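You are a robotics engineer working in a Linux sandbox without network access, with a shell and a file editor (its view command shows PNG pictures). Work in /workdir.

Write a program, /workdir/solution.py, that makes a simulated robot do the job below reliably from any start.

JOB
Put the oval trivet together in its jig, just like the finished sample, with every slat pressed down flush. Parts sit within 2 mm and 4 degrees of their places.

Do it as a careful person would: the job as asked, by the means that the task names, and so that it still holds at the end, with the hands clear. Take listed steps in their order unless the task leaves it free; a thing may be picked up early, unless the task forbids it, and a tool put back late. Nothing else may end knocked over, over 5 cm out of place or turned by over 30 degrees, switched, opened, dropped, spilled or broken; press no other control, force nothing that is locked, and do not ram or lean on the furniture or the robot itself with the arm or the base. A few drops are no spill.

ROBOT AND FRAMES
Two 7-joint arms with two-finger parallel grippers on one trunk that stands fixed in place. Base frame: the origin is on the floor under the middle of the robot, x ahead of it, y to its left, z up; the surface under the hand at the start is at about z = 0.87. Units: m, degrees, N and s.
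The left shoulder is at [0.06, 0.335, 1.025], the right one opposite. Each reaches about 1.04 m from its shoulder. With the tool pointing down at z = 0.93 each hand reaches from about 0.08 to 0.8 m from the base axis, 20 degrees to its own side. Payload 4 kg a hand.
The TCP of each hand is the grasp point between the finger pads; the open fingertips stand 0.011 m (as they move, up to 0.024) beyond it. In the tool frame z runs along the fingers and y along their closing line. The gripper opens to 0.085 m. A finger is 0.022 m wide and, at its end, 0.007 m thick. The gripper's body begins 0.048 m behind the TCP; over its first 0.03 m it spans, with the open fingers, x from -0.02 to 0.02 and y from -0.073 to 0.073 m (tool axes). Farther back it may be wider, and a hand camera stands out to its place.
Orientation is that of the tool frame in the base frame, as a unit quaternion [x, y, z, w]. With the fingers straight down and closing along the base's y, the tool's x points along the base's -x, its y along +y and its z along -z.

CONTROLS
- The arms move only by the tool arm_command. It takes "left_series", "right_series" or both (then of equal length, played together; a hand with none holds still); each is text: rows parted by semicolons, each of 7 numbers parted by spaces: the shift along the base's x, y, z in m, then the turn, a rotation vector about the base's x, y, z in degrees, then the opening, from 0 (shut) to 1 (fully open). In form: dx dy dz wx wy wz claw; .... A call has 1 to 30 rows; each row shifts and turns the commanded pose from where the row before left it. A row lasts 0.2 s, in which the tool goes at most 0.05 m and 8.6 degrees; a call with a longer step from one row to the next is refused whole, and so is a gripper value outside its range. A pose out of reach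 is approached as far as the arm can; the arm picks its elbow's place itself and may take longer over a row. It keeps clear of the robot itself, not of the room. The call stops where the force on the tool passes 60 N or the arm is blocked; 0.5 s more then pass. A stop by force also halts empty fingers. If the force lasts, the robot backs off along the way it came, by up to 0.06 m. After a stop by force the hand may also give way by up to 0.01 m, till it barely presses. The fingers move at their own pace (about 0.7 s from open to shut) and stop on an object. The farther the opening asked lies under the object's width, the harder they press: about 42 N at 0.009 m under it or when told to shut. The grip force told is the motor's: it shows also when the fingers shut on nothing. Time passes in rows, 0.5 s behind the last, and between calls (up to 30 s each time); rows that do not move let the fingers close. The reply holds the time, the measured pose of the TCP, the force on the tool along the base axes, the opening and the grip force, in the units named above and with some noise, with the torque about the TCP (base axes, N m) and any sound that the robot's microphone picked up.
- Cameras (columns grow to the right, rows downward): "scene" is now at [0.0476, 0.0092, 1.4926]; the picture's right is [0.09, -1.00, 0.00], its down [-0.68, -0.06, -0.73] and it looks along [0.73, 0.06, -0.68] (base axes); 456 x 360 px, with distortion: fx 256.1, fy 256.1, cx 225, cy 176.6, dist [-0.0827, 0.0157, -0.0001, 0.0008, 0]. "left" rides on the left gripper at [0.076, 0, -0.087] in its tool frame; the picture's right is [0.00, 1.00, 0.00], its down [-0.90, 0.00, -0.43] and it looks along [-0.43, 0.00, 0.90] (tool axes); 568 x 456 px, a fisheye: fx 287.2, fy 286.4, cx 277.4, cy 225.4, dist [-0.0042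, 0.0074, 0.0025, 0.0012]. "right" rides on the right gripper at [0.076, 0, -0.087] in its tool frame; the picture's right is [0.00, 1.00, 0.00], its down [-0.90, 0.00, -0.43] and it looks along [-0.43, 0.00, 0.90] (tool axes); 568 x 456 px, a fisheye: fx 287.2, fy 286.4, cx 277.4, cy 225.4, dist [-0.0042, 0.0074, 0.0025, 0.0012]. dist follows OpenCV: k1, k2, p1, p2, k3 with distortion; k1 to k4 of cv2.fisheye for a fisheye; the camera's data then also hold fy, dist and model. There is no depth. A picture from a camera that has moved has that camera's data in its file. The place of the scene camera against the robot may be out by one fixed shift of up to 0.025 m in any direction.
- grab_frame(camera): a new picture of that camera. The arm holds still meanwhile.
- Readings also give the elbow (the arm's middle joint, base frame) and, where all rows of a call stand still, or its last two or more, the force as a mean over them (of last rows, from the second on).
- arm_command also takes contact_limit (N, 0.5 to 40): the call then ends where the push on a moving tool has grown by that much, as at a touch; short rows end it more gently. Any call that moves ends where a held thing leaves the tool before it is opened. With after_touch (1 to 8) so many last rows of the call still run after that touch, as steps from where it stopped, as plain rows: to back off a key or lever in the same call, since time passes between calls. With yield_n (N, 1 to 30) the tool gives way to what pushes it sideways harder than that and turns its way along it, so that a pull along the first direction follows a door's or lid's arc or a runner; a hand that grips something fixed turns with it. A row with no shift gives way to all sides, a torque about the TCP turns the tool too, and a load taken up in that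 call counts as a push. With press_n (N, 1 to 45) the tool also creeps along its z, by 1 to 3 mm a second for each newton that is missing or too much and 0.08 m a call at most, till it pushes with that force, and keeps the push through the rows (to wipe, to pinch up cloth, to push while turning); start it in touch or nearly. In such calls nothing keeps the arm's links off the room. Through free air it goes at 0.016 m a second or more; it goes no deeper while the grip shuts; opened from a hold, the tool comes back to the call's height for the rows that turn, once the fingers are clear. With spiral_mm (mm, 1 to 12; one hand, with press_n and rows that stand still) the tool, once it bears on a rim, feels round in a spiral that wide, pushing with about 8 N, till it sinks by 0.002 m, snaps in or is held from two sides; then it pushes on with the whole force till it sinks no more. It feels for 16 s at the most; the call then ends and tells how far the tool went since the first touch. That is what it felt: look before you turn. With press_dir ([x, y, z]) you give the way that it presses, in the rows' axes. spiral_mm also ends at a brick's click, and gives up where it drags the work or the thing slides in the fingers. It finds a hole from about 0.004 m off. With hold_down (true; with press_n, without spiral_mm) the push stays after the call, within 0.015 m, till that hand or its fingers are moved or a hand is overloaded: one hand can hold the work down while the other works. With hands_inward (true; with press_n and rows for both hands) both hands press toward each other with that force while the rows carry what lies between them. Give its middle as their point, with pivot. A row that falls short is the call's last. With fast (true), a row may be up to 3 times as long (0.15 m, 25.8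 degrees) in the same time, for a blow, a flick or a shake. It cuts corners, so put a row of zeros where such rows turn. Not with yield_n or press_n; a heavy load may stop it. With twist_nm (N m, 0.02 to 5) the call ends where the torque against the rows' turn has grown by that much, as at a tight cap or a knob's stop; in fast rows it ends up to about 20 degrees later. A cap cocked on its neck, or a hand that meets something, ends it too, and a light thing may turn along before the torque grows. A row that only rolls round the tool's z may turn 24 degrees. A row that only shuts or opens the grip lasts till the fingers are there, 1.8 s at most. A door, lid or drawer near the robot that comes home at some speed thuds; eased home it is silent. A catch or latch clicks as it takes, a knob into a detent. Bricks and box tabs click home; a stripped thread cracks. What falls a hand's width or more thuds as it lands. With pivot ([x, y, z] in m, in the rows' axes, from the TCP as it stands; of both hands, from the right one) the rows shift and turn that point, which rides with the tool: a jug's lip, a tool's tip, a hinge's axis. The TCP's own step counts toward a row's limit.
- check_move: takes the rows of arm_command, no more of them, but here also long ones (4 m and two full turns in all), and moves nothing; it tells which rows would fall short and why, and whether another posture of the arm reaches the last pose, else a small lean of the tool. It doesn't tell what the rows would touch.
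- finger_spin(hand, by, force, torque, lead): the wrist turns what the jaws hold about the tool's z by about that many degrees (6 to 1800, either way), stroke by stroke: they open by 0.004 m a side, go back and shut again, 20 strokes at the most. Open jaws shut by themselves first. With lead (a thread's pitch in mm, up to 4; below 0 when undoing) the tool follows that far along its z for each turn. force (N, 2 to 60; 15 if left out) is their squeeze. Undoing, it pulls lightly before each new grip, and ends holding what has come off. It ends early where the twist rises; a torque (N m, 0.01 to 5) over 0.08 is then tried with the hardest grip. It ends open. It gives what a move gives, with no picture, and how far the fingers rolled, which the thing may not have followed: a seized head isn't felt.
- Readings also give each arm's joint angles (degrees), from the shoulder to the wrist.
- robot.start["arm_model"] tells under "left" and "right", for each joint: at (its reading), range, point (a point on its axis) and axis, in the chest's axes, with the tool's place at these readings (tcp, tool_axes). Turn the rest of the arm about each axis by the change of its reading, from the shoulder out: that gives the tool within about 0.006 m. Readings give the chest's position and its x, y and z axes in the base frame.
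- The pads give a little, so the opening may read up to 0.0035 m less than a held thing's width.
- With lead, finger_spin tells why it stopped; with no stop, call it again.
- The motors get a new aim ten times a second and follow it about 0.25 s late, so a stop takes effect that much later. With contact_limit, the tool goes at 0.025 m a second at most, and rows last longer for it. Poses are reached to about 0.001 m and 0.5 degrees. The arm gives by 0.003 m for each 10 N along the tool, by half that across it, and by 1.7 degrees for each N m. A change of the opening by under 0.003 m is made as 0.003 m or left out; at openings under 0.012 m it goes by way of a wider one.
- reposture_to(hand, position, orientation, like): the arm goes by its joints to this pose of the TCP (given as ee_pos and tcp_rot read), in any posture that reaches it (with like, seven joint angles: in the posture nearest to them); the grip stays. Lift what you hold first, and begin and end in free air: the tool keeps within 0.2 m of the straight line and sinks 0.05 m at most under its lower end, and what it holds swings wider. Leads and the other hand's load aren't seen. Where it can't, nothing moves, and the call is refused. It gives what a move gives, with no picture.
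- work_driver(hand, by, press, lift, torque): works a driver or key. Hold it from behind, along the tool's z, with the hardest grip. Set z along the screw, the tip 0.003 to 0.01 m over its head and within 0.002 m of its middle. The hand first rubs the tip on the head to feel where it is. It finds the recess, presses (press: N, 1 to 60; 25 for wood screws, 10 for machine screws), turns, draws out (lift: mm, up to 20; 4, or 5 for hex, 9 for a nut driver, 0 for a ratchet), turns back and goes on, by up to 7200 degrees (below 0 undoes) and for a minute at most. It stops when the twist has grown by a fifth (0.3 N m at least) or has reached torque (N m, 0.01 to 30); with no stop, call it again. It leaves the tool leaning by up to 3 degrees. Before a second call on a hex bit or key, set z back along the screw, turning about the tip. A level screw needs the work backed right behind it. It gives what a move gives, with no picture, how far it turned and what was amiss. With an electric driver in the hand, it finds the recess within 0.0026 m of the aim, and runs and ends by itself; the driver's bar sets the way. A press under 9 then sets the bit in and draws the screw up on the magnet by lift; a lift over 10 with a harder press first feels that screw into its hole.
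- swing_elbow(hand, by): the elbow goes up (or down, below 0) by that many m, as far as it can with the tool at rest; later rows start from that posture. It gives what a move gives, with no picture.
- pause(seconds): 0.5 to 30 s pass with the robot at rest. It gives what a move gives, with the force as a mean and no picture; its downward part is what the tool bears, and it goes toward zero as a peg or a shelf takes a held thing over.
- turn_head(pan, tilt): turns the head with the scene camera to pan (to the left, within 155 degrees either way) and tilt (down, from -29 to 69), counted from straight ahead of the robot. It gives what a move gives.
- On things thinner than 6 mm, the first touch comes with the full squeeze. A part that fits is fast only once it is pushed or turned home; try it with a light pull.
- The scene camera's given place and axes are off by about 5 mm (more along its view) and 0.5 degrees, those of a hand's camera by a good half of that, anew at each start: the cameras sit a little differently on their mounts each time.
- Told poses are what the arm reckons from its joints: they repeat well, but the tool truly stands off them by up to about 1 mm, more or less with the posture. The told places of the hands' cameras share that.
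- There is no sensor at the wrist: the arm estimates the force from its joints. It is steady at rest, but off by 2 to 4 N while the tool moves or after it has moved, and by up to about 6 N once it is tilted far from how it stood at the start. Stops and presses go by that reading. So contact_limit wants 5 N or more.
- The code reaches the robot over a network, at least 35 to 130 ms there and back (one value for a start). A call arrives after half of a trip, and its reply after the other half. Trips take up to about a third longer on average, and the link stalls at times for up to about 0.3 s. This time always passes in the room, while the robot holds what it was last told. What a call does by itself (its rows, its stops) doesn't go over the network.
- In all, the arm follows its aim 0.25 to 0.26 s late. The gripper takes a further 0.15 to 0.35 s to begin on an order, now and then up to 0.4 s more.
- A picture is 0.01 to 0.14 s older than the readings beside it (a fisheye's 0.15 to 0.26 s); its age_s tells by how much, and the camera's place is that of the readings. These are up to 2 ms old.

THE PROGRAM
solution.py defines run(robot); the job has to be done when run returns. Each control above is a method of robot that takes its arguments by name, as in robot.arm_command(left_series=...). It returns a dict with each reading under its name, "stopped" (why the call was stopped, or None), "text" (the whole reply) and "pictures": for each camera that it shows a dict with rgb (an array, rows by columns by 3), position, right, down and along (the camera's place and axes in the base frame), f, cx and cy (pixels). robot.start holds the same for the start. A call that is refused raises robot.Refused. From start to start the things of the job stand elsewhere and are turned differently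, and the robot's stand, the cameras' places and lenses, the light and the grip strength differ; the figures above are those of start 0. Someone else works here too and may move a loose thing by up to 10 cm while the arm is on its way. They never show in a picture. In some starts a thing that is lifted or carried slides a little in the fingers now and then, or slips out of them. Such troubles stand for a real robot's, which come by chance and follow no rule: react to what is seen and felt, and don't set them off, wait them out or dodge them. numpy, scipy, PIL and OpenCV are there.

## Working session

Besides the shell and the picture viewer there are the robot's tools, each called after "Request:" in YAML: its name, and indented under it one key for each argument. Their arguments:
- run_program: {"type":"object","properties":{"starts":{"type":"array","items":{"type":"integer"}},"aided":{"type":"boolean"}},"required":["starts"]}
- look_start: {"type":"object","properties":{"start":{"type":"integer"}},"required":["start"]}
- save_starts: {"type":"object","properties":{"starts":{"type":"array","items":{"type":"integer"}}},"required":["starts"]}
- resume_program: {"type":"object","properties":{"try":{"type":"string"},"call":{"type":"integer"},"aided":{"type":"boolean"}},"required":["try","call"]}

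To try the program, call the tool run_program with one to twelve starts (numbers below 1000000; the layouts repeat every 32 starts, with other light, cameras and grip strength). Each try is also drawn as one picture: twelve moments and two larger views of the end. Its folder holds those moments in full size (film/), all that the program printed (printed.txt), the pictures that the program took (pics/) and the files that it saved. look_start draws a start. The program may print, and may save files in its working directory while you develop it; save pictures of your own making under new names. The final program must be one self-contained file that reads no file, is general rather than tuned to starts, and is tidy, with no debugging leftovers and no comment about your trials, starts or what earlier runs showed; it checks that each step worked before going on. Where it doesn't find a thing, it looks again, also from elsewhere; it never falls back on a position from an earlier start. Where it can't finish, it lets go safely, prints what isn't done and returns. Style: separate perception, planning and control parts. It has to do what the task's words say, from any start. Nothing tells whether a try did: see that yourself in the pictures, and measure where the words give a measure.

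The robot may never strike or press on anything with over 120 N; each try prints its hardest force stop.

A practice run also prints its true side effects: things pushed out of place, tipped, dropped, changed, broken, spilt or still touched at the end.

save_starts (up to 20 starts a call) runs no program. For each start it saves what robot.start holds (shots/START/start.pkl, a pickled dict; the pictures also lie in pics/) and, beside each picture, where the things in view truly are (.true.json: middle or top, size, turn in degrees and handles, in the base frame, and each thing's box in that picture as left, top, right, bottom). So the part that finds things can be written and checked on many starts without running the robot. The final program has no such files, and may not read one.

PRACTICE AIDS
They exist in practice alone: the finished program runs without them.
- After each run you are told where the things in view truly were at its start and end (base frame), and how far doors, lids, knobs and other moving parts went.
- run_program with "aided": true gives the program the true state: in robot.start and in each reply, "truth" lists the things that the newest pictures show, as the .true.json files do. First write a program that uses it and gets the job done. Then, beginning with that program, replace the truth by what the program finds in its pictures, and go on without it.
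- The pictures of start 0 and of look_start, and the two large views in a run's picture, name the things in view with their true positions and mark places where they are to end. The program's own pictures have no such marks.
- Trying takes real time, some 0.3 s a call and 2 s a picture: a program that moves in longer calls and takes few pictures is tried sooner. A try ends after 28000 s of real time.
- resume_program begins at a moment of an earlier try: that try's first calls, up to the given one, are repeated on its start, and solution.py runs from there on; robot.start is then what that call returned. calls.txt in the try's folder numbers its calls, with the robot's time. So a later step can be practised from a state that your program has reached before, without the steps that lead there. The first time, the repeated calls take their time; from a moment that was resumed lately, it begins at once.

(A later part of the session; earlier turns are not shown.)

```bash
cd /workdir; ls src dev; wc -l src/*; cat src/f_planning.py
```

```text
dev:
base.py
bench.py
cam.py
cases.py
cmp.py
data.py
ed.py
ev.sh
fin.py
hist.py
k1.py
lib.py
logs.py
model.py
mont.py
mv.py
p1.py
p2.py
p3.py
p5.py
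pc.py
show.sh
t1.py
t2.py
t20.py
t3.py
t4.py
t5.py
t6.py
t7.py
t8.py
t9.py
trace.py
truth.py
tt.py
viz.py
x.py
x1.py
x2.py
x3.py
x4.py
x5.py
x6.py
x7.py
xhead.py

src:
_head.py
a_geometry.py
b_parts.py
c_fitting.py
d_finding.py
e_bench.py
f_planning.py
g_arm.py
h_job.py
   11 src/_head.py
   94 src/a_geometry.py
  195 src/b_parts.py
  157 src/c_fitting.py
  287 src/d_finding.py
  102 src/e_bench.py
  450 src/f_planning.py
  181 src/g_arm.py
  414 src/h_job.py
 1891 total
# ======================================================================
# Planning: reach, paths and grasps
# ======================================================================

FINGERS_DOWN = turned("x", 180)
HALF_TURN = turned("z", 180)
FLIPS = (np.eye(4), HALF_TURN)
TRAVEL_Z = PLATE_Z + 75 * MM
CARRY_Z = PLATE_Z + 60 * MM
STAND_OFF = moved(-30 * MM, 0.0, 65 * MM)
DETOUR = 4.0


def raised(pose, height):
    return moved(z=height) @ pose


def hover_height(kind):
    """How far over its place a slat is clear of what it will slide into."""
    return 28 * MM if kind.upper else 15 * MM


def tool_pose(position, bearing, lean=0.0):
    """Fingers down with the camera on the side of `bearing`, then tipped toward it by `lean`."""
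    return moved(*position) @ turned("z", bearing) @ FINGERS_DOWN @ turned("y", lean)


class Reach:
    """What one arm can reach with its elbow up, and how its tool has to turn on the way."""

    def __init__(self, state, hand):
        model = state["arm_model"][hand]
        points = np.array(model["point"])
        self.side = 1.0 if hand == "left" else -1.0
        self.shoulder = np.array(state["chest position"]) + points[1] @ np.array(state["chest axes"])
        self.upper_arm = np.linalg.norm(points[3] - points[1])
        self.forearm = np.linalg.norm(points[5] - points[3])
        self.hand_length = np.linalg.norm(np.array(model["tcp"]) - points[5])

    def span(self, pose):
        """From the shoulder to the wrist."""
        return pose[:3, 3] - self.hand_length * pose[:3, 2] - self.shoulder

    def outward(self, pose):
        """The level direction from the shoulder to the tool."""
        return unit((pose[:3, 3] - self.shoulder) * [1, 1, 0])

    def azimuth(self, pose):
        span = self.span(pose)
        return np.degrees(np.arctan2(span[1], span[0]))

    def twist(self, pose, wrist_joint=0.0):
        """How far the camera's side is turned from the arm's direction, which the last joint has to do."""
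        near = -self.side * wrist_joint
        return near + wrap(np.degrees(np.arctan2(pose[1, 1], pose[0, 1])) + 90.0 - self.azimuth(pose) - near)

    def joints(self, pose):
        """The joint angles of the plain posture, with the elbow over the line from the shoulder to the wrist."""
        span, azimuth = self.span(pose), self.azimuth(pose)
        distance = np.linalg.norm(span)
        shoulder = np.degrees(np.arccos(span[2] / distance)) - corner_angle(self.upper_arm, distance, self.forearm)
        elbow = 180.0 - corner_angle(self.upper_arm, self.forearm, distance)
        hand = turned("y", -shoulder - elbow) @ turned("z", -azimuth) @ pose
        roll, bend, spin = np.degrees(np.arctan2([hand[1, 2], np.hypot(*hand[:2, 2]), -hand[2, 1]],
                                                 [hand[0, 2], hand[2, 2], hand[2, 0]]))
        if abs(roll) > 115.0:
            roll, bend, spin = wrap(roll + 180.0), -bend, wrap(spin + 180.0)
        return np.array([-self.side * azimuth, shoulder, 0.0, elbow, self.side * roll, bend, self.side * spin])

    def slack(self, pose):
        """How far (m) the pose lies inside the arm's comfortable reach."""
        span = self.span(pose)
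        _, shoulder, _, _, _, bend, spin = self.joints(pose)
        stretch = 0.984 * (self.upper_arm + self.forearm) - np.linalg.norm(span)
        angles = min(3 * shoulder, 112.0 - abs(bend), 155.0 - abs(spin), 155.0 - abs(self.twist(pose)))
        return min(stretch, np.linalg.norm(span) - 0.3, np.hypot(*span[:2]) - 0.17, angles * 2 * MM)

    def nearest(self, pose, slack=15 * MM):
        """The pose, shifted toward the middle of the arm's range till it is well within reach."""
        way, best = unit(([0.45, 0.0, 0.0] - self.span(pose)) * [1, 1, 0]), pose
        for step in range(60):
            shifted = moved(*(way * step * 4 * MM)) @ pose
            if self.slack(shifted) > slack:
                return shifted
            best = max(best, shifted, key=self.slack)
        return best

    def path(self, start, end, step, wrist_joint=0.0, turn=7.5):
        """Poses along the straight way from one pose to another, never past the last joint's stop."""
        swing = self.twist(end) + self.azimuth(end) - self.twist(start, wrist_joint) - self.azimuth(start)
        tip = Rotation.from_matrix(start[:3, :3].T @ (turned("z", -swing) @ end)[:3, :3]).as_rotvec()
        way = end[:3, 3] - start[:3, 3]
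        rows = max(np.linalg.norm(way) / step, (abs(swing) + np.degrees(np.linalg.norm(tip))) / turn)
        weights = np.ones(max(1, int(np.ceil(rows))))
        if len(weights) > 2 and step > 10 * MM:
            weights = np.r_[0.5, weights[1:], 0.5]
        return [rigid((turned("z", share * swing) @ start)[:3, :3] @ Rotation.from_rotvec(share * tip).as_matrix(),
                      start[:3, 3] + share * way) for share in np.cumsum(weights) / weights.sum()]


def grip_pose(offset, top, depth, lean):
    """The tool in a slat's frame: the fingers' lowest edge lies `depth` under `top`, at x = `offset`."""
    pose = tool_pose((0.0, 0.0, 0.0), 0.0, lean)
    lowest = carry(pose, [-np.sign(lean) * FINGER_WIDTH / 2, 0.0, fingertip(WIDTH)])
    return moved(*(np.array([offset, 0.0, top - depth]) - lowest)) @ pose


@lru_cache(None)
def gripper_points(opening):
    """Points all over the gripper's edges and round the wrist, in the tool frame."""
    points = [np.linspace(start, end, 2 + int(np.linalg.norm(end - start) / (7 * MM)))
              for hull in gripper_hulls(opening)
              for start, end in chain(zip(hull[::2], hull[1::2]), zip(hull, np.roll(hull, 2, axis=0)))]
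    ring = np.array([(np.cos(angle), np.sin(angle), 0.0) for angle in np.radians(range(0, 360, 30))])
    points += [radius * ring + [x, 0.0, z] for x, z, radius in
               [(76 * MM, -87 * MM, 28 * MM), (0.0, -0.13, 45 * MM), (0.0, -0.22, 50 * MM), (0.0, -0.31, 65 * MM)]]
    return np.vstack(points)


class Grip(NamedTuple):
    """A way to hold a slat. `tool` is the tool's pose in the frame of the slat as it stands or lies."""
    cost: float
    tooth: float
    lean: float
    depth: float
    tool: np.ndarray


@lru_cache(None)
def grips_for(kind, quarters, to_seat):
    """The grips on a slat's teeth, the best first.

    With the fingers on a tooth of an upper slat, their corner comes down between two lower slats.
    A slat that has to be turned over is best held so that the other hand finds room in front.
    """
    teeth = kind.teeth.mean(axis=1)
    depths = (9, 7, 13) if quarters % 2 else (11, 8.5) if kind.upper else (15, 11, 8.5)
    grips = []
    for tooth, lean, depth in product(teeth[1:-1] if to_seat else teeth, (15, 25, 35, 45, 52, 58, 63), depths):
        offset = tooth - (45 - lean) * 0.35 * MM
        cost = (abs(lean - (32 if kind.upper and to_seat else 25)) / 20 + abs(depths[0] - depth) / 8
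                + (abs(offset) / (45 * MM)) ** 2 * (1.0 if to_seat else 0.4) + bool(quarters and tooth > 0.0))
        tool = grip_pose(offset, cross_section(quarters)[1] / 2, depth * MM, lean)
        grips.append(Grip(cost, tooth, lean, depth * MM, tool))
    return sorted(grips, key=lambda grip: grip.cost)


class Pick(NamedTuple):
    """How a hand takes a slat.

    `stance` is the upright frame, within the slat's own, to which `grip` refers. The hand comes
    in tipped sideways by `roll`, and the closing fingers tip the slat with it.
    """
    cost: float
    hand: str
    slat: Slat
    stance: np.ndarray
    roll: float
    grip: Grip
    opening: float

    frame = property(lambda self: self.slat.pose @ self.stance @ turned("x", self.roll))
    tool = property(lambda self: self.frame @ self.grip.tool)
    key = property(lambda self: (self.hand, self.slat.kind, self.grip.lean))


class Transfer(NamedTuple):
    """A pick, and where the frame of its grip is to end: in a slot, or on the table if `slot` is None."""
    cost: float
    pick: Pick
    goal: np.ndarray
    slot: Slot


class Handover(NamedTuple):
    """Where the giving hand brings the frame of its grip, and the `turn` from that frame to the taker's."""
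    cost: float
    frame: np.ndarray
    taker: str
    turn: np.ndarray
    grip: Grip


class Drag(NamedTuple):
    """Where shut fingertips touch a slat's top, and how far they slide it."""
    cost: float
    hand: str
    slat: Slat
    tool: np.ndarray
    shift: np.ndarray

    key = property(lambda self: (self.slat.kind, *np.rint(unit(self.shift)), *np.rint(self.slat.pose[:2, 3] / 0.05)))
< truncated lines 299-306 >
...ilures, self.snags = Counter(), []

    def intrusion(self, tool, opening=30 * MM):
        """How deep the hand gets into the room kept for the sample and for what stands beside the boards."""
        x, y, z = carry(inverse(self.bench.layout) @ tool, gripper_points(opening)).T
        sample = np.minimum.reduce([x - 0.155 - 0.45 * np.maximum(z - 0.02, 0.0), 0.19 - np.abs(y - 0.04), 0.24 - z])
        beside = np.minimum.reduce([y - 0.6, x + 0.05, 0.17 - z])
        return max(sample.max(), beside.max(), 0.0)

    def strain(self, hand, tool, rise):
        """The cost of working at a tool pose and up to `rise` above it; infinite out of reach."""
        reach = self.reaches[hand]
        slack, across = min(reach.slack(tool), reach.slack(raised(tool, rise))), -reach.side * tool[1, 3]
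        if slack < 1 * MM or across > 0.3:
            return np.inf
        return (max(12 * MM - slack, 0.0) / (15 * MM) + max(15.0 - reach.joints(tool)[5], 0.0) / 20.0
                + self.intrusion(tool) / (12 * MM) + max(across - 0.15, 0.0) / 0.2)

    def gaps(self, points, but=None):
        """How far each of the points keeps from the slats and the jig."""
        blocks = [(slat.kind.block[None], slat.pose) for slat in self.bench.slats() if slat is not but]
        blocks.append((JIG.boxes, self.bench.jig))
        return np.min([distance_to(boxes, carry(inverse(pose), points)) for boxes, pose in blocks], axis=0)

    def clearance(self, points, but=None):
        return self.gaps(points[points[:, 2] < PLATE_Z + 60 * MM], but).min(initial=1.0)

    def best_pick(self, hand, slat, grip, limit):
        """The cheapest way under `limit` to get that grip on a slat, from either end and tipped sideways if need be."""
        best, (width, height) = None, cross_section(slat.quarters)
        floor = slat.bottom + (1 * MM if slat.quarters % 2 else RIB_HEIGHT)
        for roll, flip in product((0, 6, -6, 12, -12, 18, -18, 24, -24), FLIPS):
            stance = turned("x", -90 * slat.quarters) @ flip
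            tool = slat.pose @ stance @ turned("x", roll) @ grip.tool
            purchase = grip.depth - height / 2 + carry(turned("x", -abs(roll)), [0.0, width / 2, height / 2])[2]
            base = grip.cost + abs(roll) / 14 + max(5 * MM - purchase, 0.0) / (0.4 * MM)
            base += 0.7 * self.failures[hand, slat.kind, grip.lean]
            base += sum(max(2.5 - np.linalg.norm(tool[:3, 3] - snag) / (20 * MM), 0.0) for snag in self.snags)
            base += self.strain(hand, tool, 22 * MM) if base < limit else 0.0
            for play, extra in ((14 * MM, 0.0), (20 * MM, 0.1), (7 * MM, 0.4)):
                if base + extra >= limit:
                    break
                points = carry(tool, gripper_points(width + play))
                gap = self.clearance(points)
                cost = base + extra + max(3.4 * MM - gap, 0.0) / (0.7 * MM)
                if points[:, 2].min() > floor and gap > 0.5 * MM and cost < limit:
                    best, limit = Pick(cost, hand, slat, stance, roll, grip, width + play), cost
        return best

    def best_transfer(self, slat, goals, slot=None, limit=12.0):
        """The cheapest way for one hand to bring a slat to one of the (cost, pose) goals."""
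        best, rise = None, hover_height(slat.kind) if slot else 15 * MM
        for grip, hand in product(grips_for(slat.kind, slat.quarters, slot is not None), self.reaches):
            if grip.cost >= limit:
                break
            ends = [(cost, goal @ flip) for (cost, goal), flip in product(goals, FLIPS)]
            ends = [(cost + self.strain(hand, goal @ grip.tool, rise), goal) for cost, goal in ends]
            pick = self.best_pick(hand, slat, grip, limit - min(cost for cost, _ in ends))
            for cost, goal in ends if pick else ():
                swing = self.reaches[hand].twist(goal @ grip.tool) - self.reaches[hand].twist(pick.tool)
                cost += pick.cost + abs(swing) / 200
                if cost < limit:
                    best, limit = Transfer(cost, pick, goal, slot), cost
        return best

    def free_spots(self, kind, quarters=0):
        """(cost, pose) for the free places on the table in front of the jig, where a slat can be set down."""
        spots, height = [], TABLE_Z - PLATE_Z + cross_section(quarters)[1] / 2
        for x, y in [(-0.16, 0.0)] + list(product((-0.21, -0.26), (0.0, 0.12, -0.12))):
            pose = self.bench.layout @ moved(x, y, height) @ turned("z", -90)
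            if self.clearance(Slat(kind, pose).core()) > 36 * MM:
                spots.append((abs(x + 0.16) + abs(y), pose))
        return spots

    def lies_on_jig(self, slat):
        x, y, z = carry(inverse(self.bench.jig), slat.core()).T
        return bool(np.any((np.abs(x) < PLATE_SIZE[0] / 2) & (np.abs(y) < PLATE_SIZE[1] / 2) & (z > 0.0)))

    def set_aside(self, slat):
        spots = self.free_spots(slat.kind, slat.quarters)
        return self.best_transfer(slat, spots) if spots else None

    def seat(self, slats, slot):
        """The cheapest way to bring one of the slats straight into a slot."""
        return cheapest(self.best_transfer(slat, [(0.0, self.bench.place_of(slot))], slot)
                        for slat in slats if slat.kind is slot.kind and slat.quarters == 0)

    def next_slots(self):
        """The slots that can be filled now: the upper ones only after all of the lower ones."""
        slots = self.bench.open_slots()
        return [slot for slot in slots if slot.kind.upper == slots[0].kind.upper]

    def wanted(self):
        return [slat for slat in self.bench.loose if any(slat.kind is slot.kind for slot in self.next_slots())]

    def next_move(self):
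        """The next transfer, or else a drag that makes room for a grip. What lies on the jig comes first."""
        on_jig = list(filter(self.lies_on_jig, self.bench.loose))
        for slats, plan in ((on_jig, self.clear_jig), (self.wanted(), self.next_transfer)):
            transfer = plan(slats)
            if transfer and self.failures["room", transfer.pick.slat.kind] < 3:
                return transfer
            if move := cheapest(map(self.drag, [transfer.pick.slat] if transfer else slats)) or transfer:
                return move
        return None

    def clear_jig(self, slats):
        ways = [self.seat(slats, slot) for slot in self.next_slots()] if len(slats) == 1 else []
        return cheapest(ways + [as_detour(self.set_aside(slat)) for slat in slats])

    def next_transfer(self, wanted):
        """A slat that goes straight in, else one by way of the table, else one that is in the way of these."""
        ways = []
        for slot in self.next_slots():
            ways.append(self.seat(wanted, slot))
            if ways[-1] and ways[-1].cost < DETOUR:
                return ways[-1]
        ways += [as_detour(self.set_aside(slat)) for slat in wanted if slat.quarters or not self.is_aside(slat)]
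        return cheapest(ways) or cheapest(self.set_aside(other) for other in self.bench.loose if other not in wanted
                                          and any(other.gaps_to(slat).min() < 40 * MM for slat in wanted))

    def shifts(self, slat):
        """(cost, shift) for sliding a slat: best lengthwise toward the open table, else sideways off its neighbour."""
        along, core = unit(slat.pose[:3, 0] * [1, 1, 0]), slat.core()
        for distance in (0.17, 0.11, 0.06, -0.06, -0.11, -0.17):
            swept = np.vstack([core + share * distance * along for share in (0.3, 0.6, 1.0)])
            x, y, _ = carry(inverse(self.bench.layout), core + distance * along).T
            if self.clearance(swept, but=slat) > 3 * MM and x.min() > -0.33 and np.abs(y).max() < 0.56:
                yield np.hypot(x.mean() + 0.22, y.mean() / 2) / 0.04, distance * along
        for across in (np.cross(UP, along), np.cross(along, UP)):
            blocked = np.mean(self.gaps(core + (cross_section(slat.quarters)[0] / 2 + 9 * MM) * across, slat) < 4 * MM)
            if blocked < 0.7:
                yield 12.0 + 10.0 * blocked, 25 * MM * across

    def drag(self, slat):
        """How to slide a slat that can't be gripped where it lies; each way is tried once."""
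        ways = []
        frame = slat.pose @ turned("x", -90 * slat.quarters)
        bearings = (0, 90, 180, 270)
        for (cost, shift), hand, bearing, lean in product(self.shifts(slat), self.reaches, bearings, (15, 30, 45)):
            spot = frame @ moved(y=3 * MM * unit(shift) @ frame[:3, 1]) @ turned("z", bearing)
            tool = spot @ grip_pose(0.0, cross_section(slat.quarters)[1] / 2, 0.0, lean)
            cost += lean / 60 + (bearing % 180) / 10
            cost += sum(self.strain(hand, pose, 30 * MM) for pose in (tool, moved(*shift) @ tool))
            ways.append(Drag(cost, hand, slat, tool, shift))
        return cheapest(way for way in ways if np.isfinite(way.cost) and not self.failures[way.key])

    def is_aside(self, slat):
        """Whether a slat lies squarely on one of the spots for setting slats down."""
        pose = inverse(self.bench.layout) @ slat.pose
        return pose[0, 3] < -0.15 and abs(pose[1, 3]) < 0.13 and abs(wrap(heading(pose) - 90, 180.0)) < 10

    def spot_for(self, hand, kind, quarters, tool_in_stance, now):
        """Where a hand that holds a slat can set it down."""
        spots, reach = [], self.reaches[hand]
        for (cost, pose), flip in product(self.free_spots(kind, quarters), FLIPS):
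            tool = pose @ flip @ tool_in_stance
            cost += self.strain(hand, tool, 15 * MM) + abs(reach.twist(tool) - reach.twist(now)) / 200
            spots.append((cost, pose @ flip))
        cost, pose = min(spots, key=lambda spot: spot[0], default=(np.inf, None))
        return pose if np.isfinite(cost) else None

    def handover(self, giver, kind, stance, tool):
        """How the other hand takes over a slat a quarter turn nearer to upright; `tool` is the giver's, on the slat."""
        taker, side, ways = next(hand for hand in self.reaches if hand != giver), self.reaches[giver].side, []
        for sign in (1, -1):
            turn = turned("x", 90 * sign) @ HALF_TURN
            quarters = Slat(kind, inverse(stance @ turn)).quarters
            grip = next((grip for grip in grips_for(kind, quarters, False)
                         if grip.lean == 25 and -grip.tooth > tool[0, 3] + 60 * MM), None)
            if quarters == 2 or grip is None:
                continue
            for x, y, bearing, roll in product((0.38, 0.43, 0.48, 0.53), (0.0, 0.1, -0.1), (90, 70, 110), (45, 35, 55)):
                frame = moved(x, y, CARRY_Z) @ turned("z", -side * bearing) @ turned("x", -sign * roll)
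                cost = (self.strain(giver, frame @ tool, 20 * MM) + self.strain(taker, frame @ turn @ grip.tool, 0.0)
                        + self.strain(taker, frame @ turn @ STAND_OFF @ grip.tool, 0.0)
                        + abs(roll - 45) / 40 + abs(bearing - 90) / 80 + 2 * abs(y)
                        + max(x + 0.17 - self.bench.jig[0, 3], 0.0) / 0.05)
                ways.append(Handover(cost, frame, taker, turn, grip))
        return cheapest(way for way in ways if np.isfinite(way.cost))

    def presses(self, hand, slot, now):
        """Tool poses in which shut fingertips touch a seated slat's top, one toward each end."""
        spots = [(end * slot.kind.press_distance, 0.0, HEIGHT / 2) for end in (1, -1)]
        return self.touches(hand, carry(self.bench.place_of(slot), spots), now)

    def last_presses(self, hand, now):
        """Tool poses for pressing on both ends of every upper slat, to and fro, and then on the trivet's middle."""
        poses = [now]
        for count, slot in enumerate(sorted(UPPER_SLOTS, key=lambda slot: slot.pose[1, 3])):
            poses += self.presses(hand, slot, poses[-1])[::(-1) ** count]
        return poses[1:] + self.touches(hand, [carry(self.bench.jig, HEIGHT * UP)], poses[-1])

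    def touches(self, hand, spots, now):
        """Tool poses, all turned alike, in which shut fingertips touch the spots from above."""
        reach, ways = self.reaches[hand], []
        for bearing, lean in product(range(-120, 121, 15), (25, 35, 45)):
            poses = [moved(*spot) @ turned("z", bearing) @ grip_pose(0.0, 0.0, 0.0, lean) for spot in spots]
            cost = abs(reach.twist(poses[0]) - reach.twist(now)) / 120 + (lean - 25) / 25
            ways.append((cost + 2 * max(self.strain(hand, pose, 25 * MM) for pose in poses), poses))
        return min(ways, key=lambda way: way[0])[1]

    def way(self, hand, start, end, height):
        """Waypoints between two tool poses, at least at `height`; wide turns are made well short of the sample."""
        reach = self.reaches[hand]
        ends = [raised(pose, max(height - pose[2, 3], 0.0)) for pose in (start, end)]
        if abs(reach.twist(end) + reach.azimuth(end) - reach.twist(start) - reach.azimuth(start)) > 35.0:
            ends[1:1] = [moved(x=min(self.bench.layout[0, 3] - 0.02 - pose[0, 3], 0.0)) @ pose for pose in ends]
        return [reach.nearest(pose, 2 * MM) for pose in ends]


def cheapest(ways):
    return min(filter(None, ways), key=lambda way: way.cost, default=None)


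def as_detour(way):
    return way and way._replace(cost=way.cost + DETOUR)


def home_pose(reach):
    return tool_pose((0.43, reach.side * 0.3, 1.15), 0)


def parking_pose(reach):
    return tool_pose((0.47, reach.side * 0.5, 1.0), 0, 5)


def overview(reach, attempt):
    """A pose from which a hand's camera sees the middle of the bench."""
    x, y, lean = ((0.56, 0.17, 20), (0.52, 0.13, 5), (0.62, 0.22, 25))[attempt]
    return reach.nearest(tool_pose((x, reach.side * y, 1.1), 0, lean))


def calibration_views(reach, jig, shift):
    """Poses that show the jig from near by, with the hand turned in many ways."""
    views = (((-0.04, 0.0, 0.09), 45, 25), ((-0.08, 0.04, 0.08), 0, 0), ((-0.06, 0.04, 0.11), 0, 25),
             ((-0.06, 0.1, 0.08), -90, 45), ((-0.04, 0.08, 0.09), -90, 25), ((-0.06, 0.06, 0.09), -135, 0))
    return [reach.nearest(tool_pose(jig[:3, 3] + np.array(at) * [1, reach.side, 1] + shift, reach.side * bearing, lean))
            for at, bearing, lean in views]


def survey_views(reach, centre):
    """Poses from which a hand's camera looks down on the surroundings of a place; near the robot it looks back."""
    poses = []
    for x, y, z in ((-0.12, 0.0, 1.1), (-0.14, -0.085, 1.03), (-0.02, -0.085, 1.03), (-0.02, 0.085, 1.03),
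                    (-0.14, 0.085, 1.03)):
        place = np.array([centre[0] + x, np.clip(centre[1] + reach.side * y, -0.58, 0.58), z])
        wishes = [tool_pose(place + [(25 - lean) * 2 * MM, 0.0, 0.0], 0, lean) for lean in (25, 12, 0)]
        costs = [apart(wish, reach.nearest(wish)) + 0.01 * rank for rank, wish in enumerate(wishes)]
        poses.append(reach.nearest(wishes[np.argmin(costs)]))
    return poses
```

```bash
cd /workdir; cat src/h_job.py
```

```text
# ======================================================================
# Control: the job
# ======================================================================

FLUSH = 0.9 * MM
MOST_STEPS = 70


class Hold:
    """A slat in a hand. `pose` is that of the frame `stance`, within the slat's own, to which the grip refers."""

    def __init__(self, arm, kind, pose, stance):
        self.arm, self.kind, self.stance = arm, kind, stance
        self.quarters = Slat(kind, inverse(stance)).quarters
        self.width = cross_section(self.quarters)[0]
        self.in_hand = inverse(arm.pose) @ pose

    pose = property(lambda self: self.arm.pose @ self.in_hand)
    slat = property(lambda self: Slat(self.kind, self.pose @ inverse(self.stance)))

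    def tool_for(self, pose):
        return pose @ inverse(self.in_hand)

    def depth(self):
        """How far the fingers reach down the slat's sides."""
        return HEIGHT / 2 - carry(inverse(self.in_hand), [-FINGER_WIDTH / 2, 0.0, fingertip(WIDTH)])[2]

    def is_firm(self):
        return abs(self.arm.opening + 1 * MM - self.width) < 3.5 * MM

    def check(self):
        if not self.is_firm():
            raise Mishap(f"the {self.kind.name} slat is not between the fingers")


class Job:
    def __init__(self, robot):
        link = Link(robot)
        self.arms = {hand: Arm(link, hand) for hand in ("right", "left")}
        self.bench = self.planner = self.hold = self.trouble_spot = None
        self.doubts, self.lost = Counter(), Counter()
        self.searched = self.checked = False

    # ---- Getting about

    def park(self, arm):
        pose = parking_pose(arm.reach)
        if apart(arm.pose, pose) > 20 * MM:
            way = self.planner.way(arm.hand, arm.pose, pose, TRAVEL_Z) if self.planner else []
            arm.fly(*way, pose, within=10 * MM)

    def call_up(self, hand):
        """The arm of that hand, with the other one out of its way."""
        for other in self.arms.values():
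            if other.hand != hand:
                self.park(other)
        return self.arms[hand]

    def travel(self, arm, target, opening, height=TRAVEL_Z, within=2.5 * MM):
        arm.wanted_opening = opening
        arm.fly(*self.planner.way(arm.hand, arm.pose, target, height))
        arm.go(target, within=within)

    def look_from(self, arm, poses):
        pictures = []
        for pose in poses:
            arm.wanted_opening = FULL_OPENING
            arm.fly(pose, within=30 * MM)
            pictures.append(arm.look())
        return pictures

    def look_around(self, centre):
        arm = self.call_up("left" if centre[1] > 0.0 else "right")
        views = survey_views(arm.reach, centre)
        self.travel(arm, views[0], arm.wanted_opening, within=30 * MM)
        return self.look_from(arm, views)

    # ---- Looking

    def set_up(self, attempt):
        """Finds the jig, and measures on it how each hand's camera sits."""
        for arm in self.arms.values():
            arm.go_home()
        jig = find_jig([self.look_from(arm, [overview(arm.reach, attempt)])[0] for arm in self.arms.values()], JIG)
        if jig is None:
            raise Mishap("the jig was not found")
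        found = {}
        for hand in self.arms:
            arm = self.call_up(hand)
            views = calibration_views(arm.reach, jig, attempt * np.array([-0.015, 0.0, 0.015]))
            found[hand] = calibrate(self.look_from(arm, views), jig, CAMERA_MOUNT)
            if found[hand] is None:
                raise Mishap(f"the {hand} hand's pictures of the jig do not agree")
        self.bench = Bench(level_jig(found["right"][1]))
        self.planner = Planner(self.bench, {hand: arm.reach for hand, arm in self.arms.items()})
        for hand, (mount, jig) in found.items():
            arm = self.arms[hand]
            arm.mount, arm.base, arm.calibrated = mount, self.bench.jig @ inverse(jig), True
        for hand in reversed(self.arms):
            self.gauge(self.call_up(hand))

    def gauge(self, arm):
        """Touches the empty jig's plate, to learn how far off this arm reckons the heights that it feels."""
        pose, = self.planner.touches(arm.hand, [self.bench.jig[:3, 3]], arm.pose)
        self.travel(arm, raised(pose, 40 * MM), 0.0)
        error = self.press_spot(arm, pose, 8 * MM, 18)[1]
        arm.touch_error = error if abs(error) < 3 * MM else 0.0
        arm.rise(50 * MM)

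    def search(self):
        """Looks for the missing slats: first where the trouble was, then all over the bench."""
        places = [(0.0, 0.33), (0.0, -0.33), (0.0, 0.0), (-0.2, 0.15), (-0.2, -0.15), (0.08, 0.45), (0.08, -0.45)]
        places = [carry(self.bench.layout, [x, y, 0.0])[:2] for x, y in places]
        if self.trouble_spot is not None:
            places = [self.trouble_spot] + sorted(places, key=lambda place: np.linalg.norm(place - self.trouble_spot))
        for place in places:
            if self.bench.missing():
                self.bench.take_in(self.look_around(place), place, thorough=self.searched)
        self.searched, self.lost = True, self.bench.missing()

    def look_jig_over(self):
        """Finds the jig again, and takes those slots as open in which the pictures do not show their slats."""
        bench, self.trouble_spot = self.bench, self.bench.jig[:2, 3]
        pictures = self.look_around(self.trouble_spot)
        if all(bench.sight_jig(picture, []) is None for picture in pictures):
            jig = find_jig(pictures, bench.assembly)
            if jig is None:
                raise Mishap("the jig was not found")
            bench.jig = jig
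        bench.filled = [slot for slot in bench.filled if bench.shows_seated(slot, pictures)]

    # ---- Handling a slat

    def pick(self, pick):
        arm, slat = self.call_up(pick.hand), pick.slat
        self.trouble_spot = slat.pose[:2, 3]
        failures = self.planner.failures
        failures[pick.key] += 1
        over = raised(pick.tool, max(42 * MM, BOARD_Z + 65 * MM - pick.tool[2, 3]))
        self.travel(arm, arm.reach.nearest(over, 2 * MM), pick.opening, within=4 * MM)
        there = self.bench.confirm(slat, arm.look(), lenient=self.doubts["place", slat.kind] > 0)
        self.doubts["place", slat.kind] = 0 if there else 1
        self.bench.forget(slat)
        if not there:
            raise Mishap(f"the {slat.kind.name} slat is not where it was")
        self.planner.snags.append(pick.tool[:3, 3])
        failures["room", slat.kind] += 1
        arm.go(pick.frame @ moved(z=22 * MM) @ pick.grip.tool, step=8 * MM, within=1.5 * MM, contact_limit=12)
        arm.go(pick.tool, step=5 * MM, within=1.2 * MM, contact_limit=12)
        self.hold = Hold(arm, slat.kind, pick.frame, pick.stance)
        arm.set_opening(0.0)
        self.hold.check()
        self.planner.snags.pop()
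        failures[pick.key] -= 1
        del failures["room", slat.kind]
        arm.rise(max(CARRY_Z - HEIGHT / 2 - slat.bottom, 30 * MM))
        self.hold.check()

    def drag(self, drag):
        """Slides a slat out of a tight place with the fingertips, which try for its middle and then for its rims."""
        arm, slat = self.call_up(drag.hand), drag.slat
        self.bench.forget(slat)
        self.trouble_spot = slat.pose[:2, 3]
        self.planner.failures[drag.key] += 1
        del self.planner.failures["room", slat.kind]
        for aside in (0.0, 8 * MM, -8 * MM):
            pose = drag.tool @ moved(y=aside)
            self.travel(arm, raised(pose, 55 * MM), 0.0)
            arm.follow([raised(pose, 3 * MM)], 5 * MM, contact_limit=6)
            arm.press(8)
            on_slat = abs(arm.height_over(pose)) < 3 * MM
            if on_slat:
                arm.drag(drag.shift)
                self.trouble_spot = self.trouble_spot + drag.shift[:2]
            arm.ease_off()
            arm.rise(50 * MM)
            if on_slat:
                return

    def carry_to(self, frame):
        hold = self.hold
        target = hold.arm.reach.nearest(hold.tool_for(frame), 2 * MM)
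        self.travel(hold.arm, target, 0.0, target[2, 3])
        hold.check()

    def turn_over(self):
        """Hands a slat that is not upright to the other hand, which grips it a quarter turn further round."""
        hold, giver = self.hold, self.hold.arm
        plan = self.planner.handover(giver.hand, hold.kind, hold.stance, inverse(hold.in_hand))
        if plan is None:
            return
        self.carry_to(plan.frame)
        taker, frames = self.arms[plan.taker], {giver: hold.pose, self.arms[plan.taker]: hold.pose @ plan.turn}
        tool, idle = frames[taker] @ plan.grip.tool, taker
        try:
            self.travel(taker, frames[taker] @ STAND_OFF @ plan.grip.tool, HEIGHT + 18 * MM)
            taker.go(frames[taker] @ moved(z=25 * MM) @ plan.grip.tool, step=16 * MM)
            hold.check()
            taker.go(tool, step=5 * MM, within=1.2 * MM, contact_limit=10)
            taken = Hold(taker, hold.kind, frames[taker], hold.stance @ plan.turn)
            taker.set_opening(0.0)
            taken.check()
            self.hold, idle = taken, giver
        finally:
            idle.set_opening(HEIGHT + 18 * MM)
            frame, pose = frames[idle], inverse(frames[idle]) @ idle.pose
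            idle.go(frame @ moved(z=25 * MM) @ pose, frame @ STAND_OFF @ pose, step=16 * MM, within=20 * MM)
            self.park(idle)
        self.hold.check()

    def line_up(self, slot, flip, height, within):
        """Sights the held slat and the jig in one picture, and brings the slat over its slot."""
        hold, picture = self.hold, self.hold.arm.look()
        seen = sight_held(hold.kind, hold.pose, picture)
        if seen is not None:
            hold.in_hand = inverse(hold.arm.pose) @ seen
        if seen is None or hold.depth() < 6 * MM:
            raise Mishap(f"the {hold.kind.name} slat has slid in the fingers")
        jig = self.bench.sight_jig(picture, [(hold.kind.shape, seen)])
        if jig is None:
            self.doubts["jig"] += 1
            raise Mishap("the jig is not where it was")
        goal = jig @ slot.pose @ flip
        hold.arm.go(hold.tool_for(raised(goal, height)), step=5 * MM, within=within, contact_limit=12)
        hold.check()
        return goal

    def insert(self, slot, flip):
        """Feels the held slat into its slot, till it is guided at both ends."""
        hold, arm, hover = self.hold, self.hold.arm, hover_height(slot.kind)
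        rim = HEIGHT / 2 if slot.kind.upper else POCKET["height"]
        self.line_up(slot, flip, hover + 3 * MM, 1.5 * MM)
        for radius in (2, 3):
            goal = self.line_up(slot, flip, hover, 0.8 * MM)
            arm.follow([hold.tool_for(raised(goal, rim + 1 * MM))], 4 * MM, contact_limit=6)
            for attempt in range(4):
                if attempt:
                    arm.feel_around(radius)
                for force in (12, 24):
                    arm.press(force)
                height = hold.pose[2, 3] - goal[2, 3]
                arm.ease_off()
                hold.check()
                if height < (0.36 if attempt < 2 else 0.6) * rim:
                    return
            arm.go(hold.tool_for(raised(goal, hover)), step=4 * MM)
        self.doubts["jig"] += 1
        raise Mishap(f"the {slot.kind.name} slat does not go into its slot")

    def let_go(self):
        arm, slat = self.hold.arm, self.hold.slat
        arm.set_opening(max(self.hold.width, arm.opening) + 9 * MM)
        self.hold, self.trouble_spot = None, slat.pose[:2, 3]
        arm.rise(32 * MM)
        return slat

    def set_down(self):
        """Puts the held slat on a free spot of the table."""
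        hold = self.hold
        spot = self.planner.spot_for(hold.arm.hand, hold.kind, hold.quarters, inverse(hold.in_hand), hold.arm.pose)
        if spot is None:
            spot = Slat(hold.kind, hold.pose).laid_flat()
        self.carry_to(raised(spot, CARRY_Z - spot[2, 3]))
        if not hold.arm.follow([hold.tool_for(raised(spot, 18 * MM))], 5 * MM, contact_limit=8):
            hold.arm.follow([hold.tool_for(raised(spot, -12 * MM))], 3 * MM, contact_limit=6)
        hold.check()
        hold.arm.ease_off()
        slat = self.let_go()
        slat.pose[2, 3] = spot[2, 3]
        return Slat(slat.kind, slat.laid_flat())

    def press_spot(self, arm, pose, hover, most):
        """Presses on a slat's top, harder step by step up to `most`; gives its height over flush at first and at last.

        A slat that sticks is wiggled. While it stands well proud the hardest step is left out, because it
        may give way all at once.
        """
        self.travel(arm, raised(pose, hover), 0.0, pose[2, 3] + hover + 10 * MM)
        arm.press(9, rows=7 + int(hover / (4 * MM)))
        first = height = arm.height_over(pose)
        if height > 2 * MM and most > 18:
            arm.feel_around(2)
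        for force in (18, 26, 34, 42):
            if force <= min(most, 26 if height < FLUSH else 42 if height < 3.5 * MM else 34):
                arm.press(force)
                height = arm.height_over(pose)
        arm.ease_off()
        return first, height

    def press_home(self, arm, slot, slat):
        """Presses both ends of a slat down with shut fingertips, and counts it as in once it is flush."""
        place, poses = self.bench.place_of(slot), self.planner.presses(arm.hand, slot, arm.pose)
        hover = max(slat.top - place[2, 3] - HEIGHT / 2 + 4 * MM, 14 * MM)
        high_end_first = (0, 1) if slat.pose[2, 0] * (slat.pose[:3, 0] @ place[:3, 0]) > 0.0 else (1, 0)
        heights = [np.inf, np.inf]
        for most in (18, 34, 42, 42):
            for end in sorted(high_end_first, key=lambda end: -heights[end]):
                if heights[end] > FLUSH:
                    heights[end] = self.press_spot(arm, poses[end], hover, most)[1]
        arm.rise(hover + 8 * MM)
        if min(heights) < -3 * MM:
            self.doubts["jig"] += 1
            raise Mishap(f"the {slot.kind.name} slat has not stayed in its slot")
        if max(heights) > FLUSH + 1.2 * MM:
            pitch = turned("y", np.degrees((heights[1] - heights[0]) / (2 * slot.kind.press_distance)))
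            self.bench.loose.append(Slat(slot.kind, raised(place, np.mean(heights)) @ pitch))
            self.doubts[slot] += 1
            raise Mishap(f"the {slot.kind.name} slat does not sit flush")
        self.bench.filled.append(slot)
        print(f"The {slot.kind.name} slat is in ({len(self.bench.filled)} of {len(SLOTS)}).")

    def carry_out(self, transfer):
        self.pick(transfer.pick)
        slot = transfer.slot
        if slot is None:
            if self.hold.quarters:
                self.turn_over()
            self.bench.loose.append(self.set_down())
            return
        arm, place = self.hold.arm, self.bench.place_of(slot)
        out_of_mesh = moved(x=-PITCH / 2 * slot.kind.upper)
        self.carry_to(out_of_mesh @ raised(transfer.goal, CARRY_Z - place[2, 3]))
        self.insert(slot, inverse(place) @ transfer.goal)
        self.press_home(arm, slot, self.let_go())

    def check_trivet(self):
        """Presses on the crossings once more; True if none gave way.

        An upper slat may rise and a lower one may lean as the next goes in, and this sets both right.
        """
        arm, settled = self.call_up("right"), True
        for pose in self.planner.last_presses(arm.hand, arm.pose):
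            first, last = self.press_spot(arm, pose, 8 * MM, 34)
            settled &= first - last < 0.9 * MM and last < FLUSH + 0.7 * MM
        arm.rise(22 * MM)
        return settled

    def recover(self):
        """Gets the hands empty and clear after a mishap."""
        hold = self.hold
        for arm in self.arms.values():
            arm.ease_off()
        if hold and hold.is_firm():
            hold.arm.rise(max(CARRY_Z - hold.pose[2, 3], 0.0))
            self.set_down()
        elif hold:
            self.let_go()
        if self.doubts.pop("jig", 0):
            self.look_jig_over()

    # ---- The whole job

    def step(self):
        """Does the next thing; False when nothing is left that can be done."""
        if self.bench is None:
            self.doubts["start"] += 1
            if self.doubts["start"] <= 4:
                self.set_up((self.doubts["start"] - 1) % 3)
            return self.bench is not None
        if not self.bench.open_slots() and self.doubts["trivet"] < 3:
            self.doubts["trivet"] += 1
            self.look_jig_over()
        if not self.bench.open_slots():
            self.checked = any(self.check_trivet() for _ in range(4))
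            return False
        if self.bench.missing() - self.lost:
            self.search()
        for slat in self.planner.wanted():
            if (slot := self.bench.slot_under(slat)) and self.doubts[slot] < 3:
                self.bench.forget(slat)
                arm = self.call_up("right" if slot.kind.upper else "left")
                self.travel(arm, raised(self.planner.presses(arm.hand, slot, arm.pose)[0], 60 * MM), 0.0)
                self.press_home(arm, slot, slat)
                return True
        move = self.planner.next_move()
        if move:
            (self.drag if isinstance(move, Drag) else self.carry_out)(move)
        else:
            self.doubts = Counter(way=self.doubts["way"] + 1)
            self.bench.loose, self.planner.failures, self.lost = [], Counter(), Counter()
        return self.doubts["way"] < 3

    def work(self):
        upset = False
        for _ in range(MOST_STEPS):
            try:
                if upset:
                    self.recover()
                upset = False
                if not self.step():
                    return
            except Mishap as mishap:
                print(f"Trouble: {mishap}.")
                upset = True

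    def stand_clear(self):
        if self.hold:
            self.recover()
        for arm in self.arms.values():
            self.park(arm)


def run(robot):
    job = Job(robot)
    for stage in (job.work, job.stand_clear):
        try:
            stage()
        except Mishap as mishap:
            print(f"Stopped: {mishap}.")
    left = job.bench.open_slots() if job.bench else SLOTS
    if left:
        print("Not done. These slats are not in the jig: " + ", ".join(slot.kind.name for slot in left) + ".")
    else:
        print("The trivet is together." if job.checked else "All slats are in the jig, but not all of them feel flush.")
```

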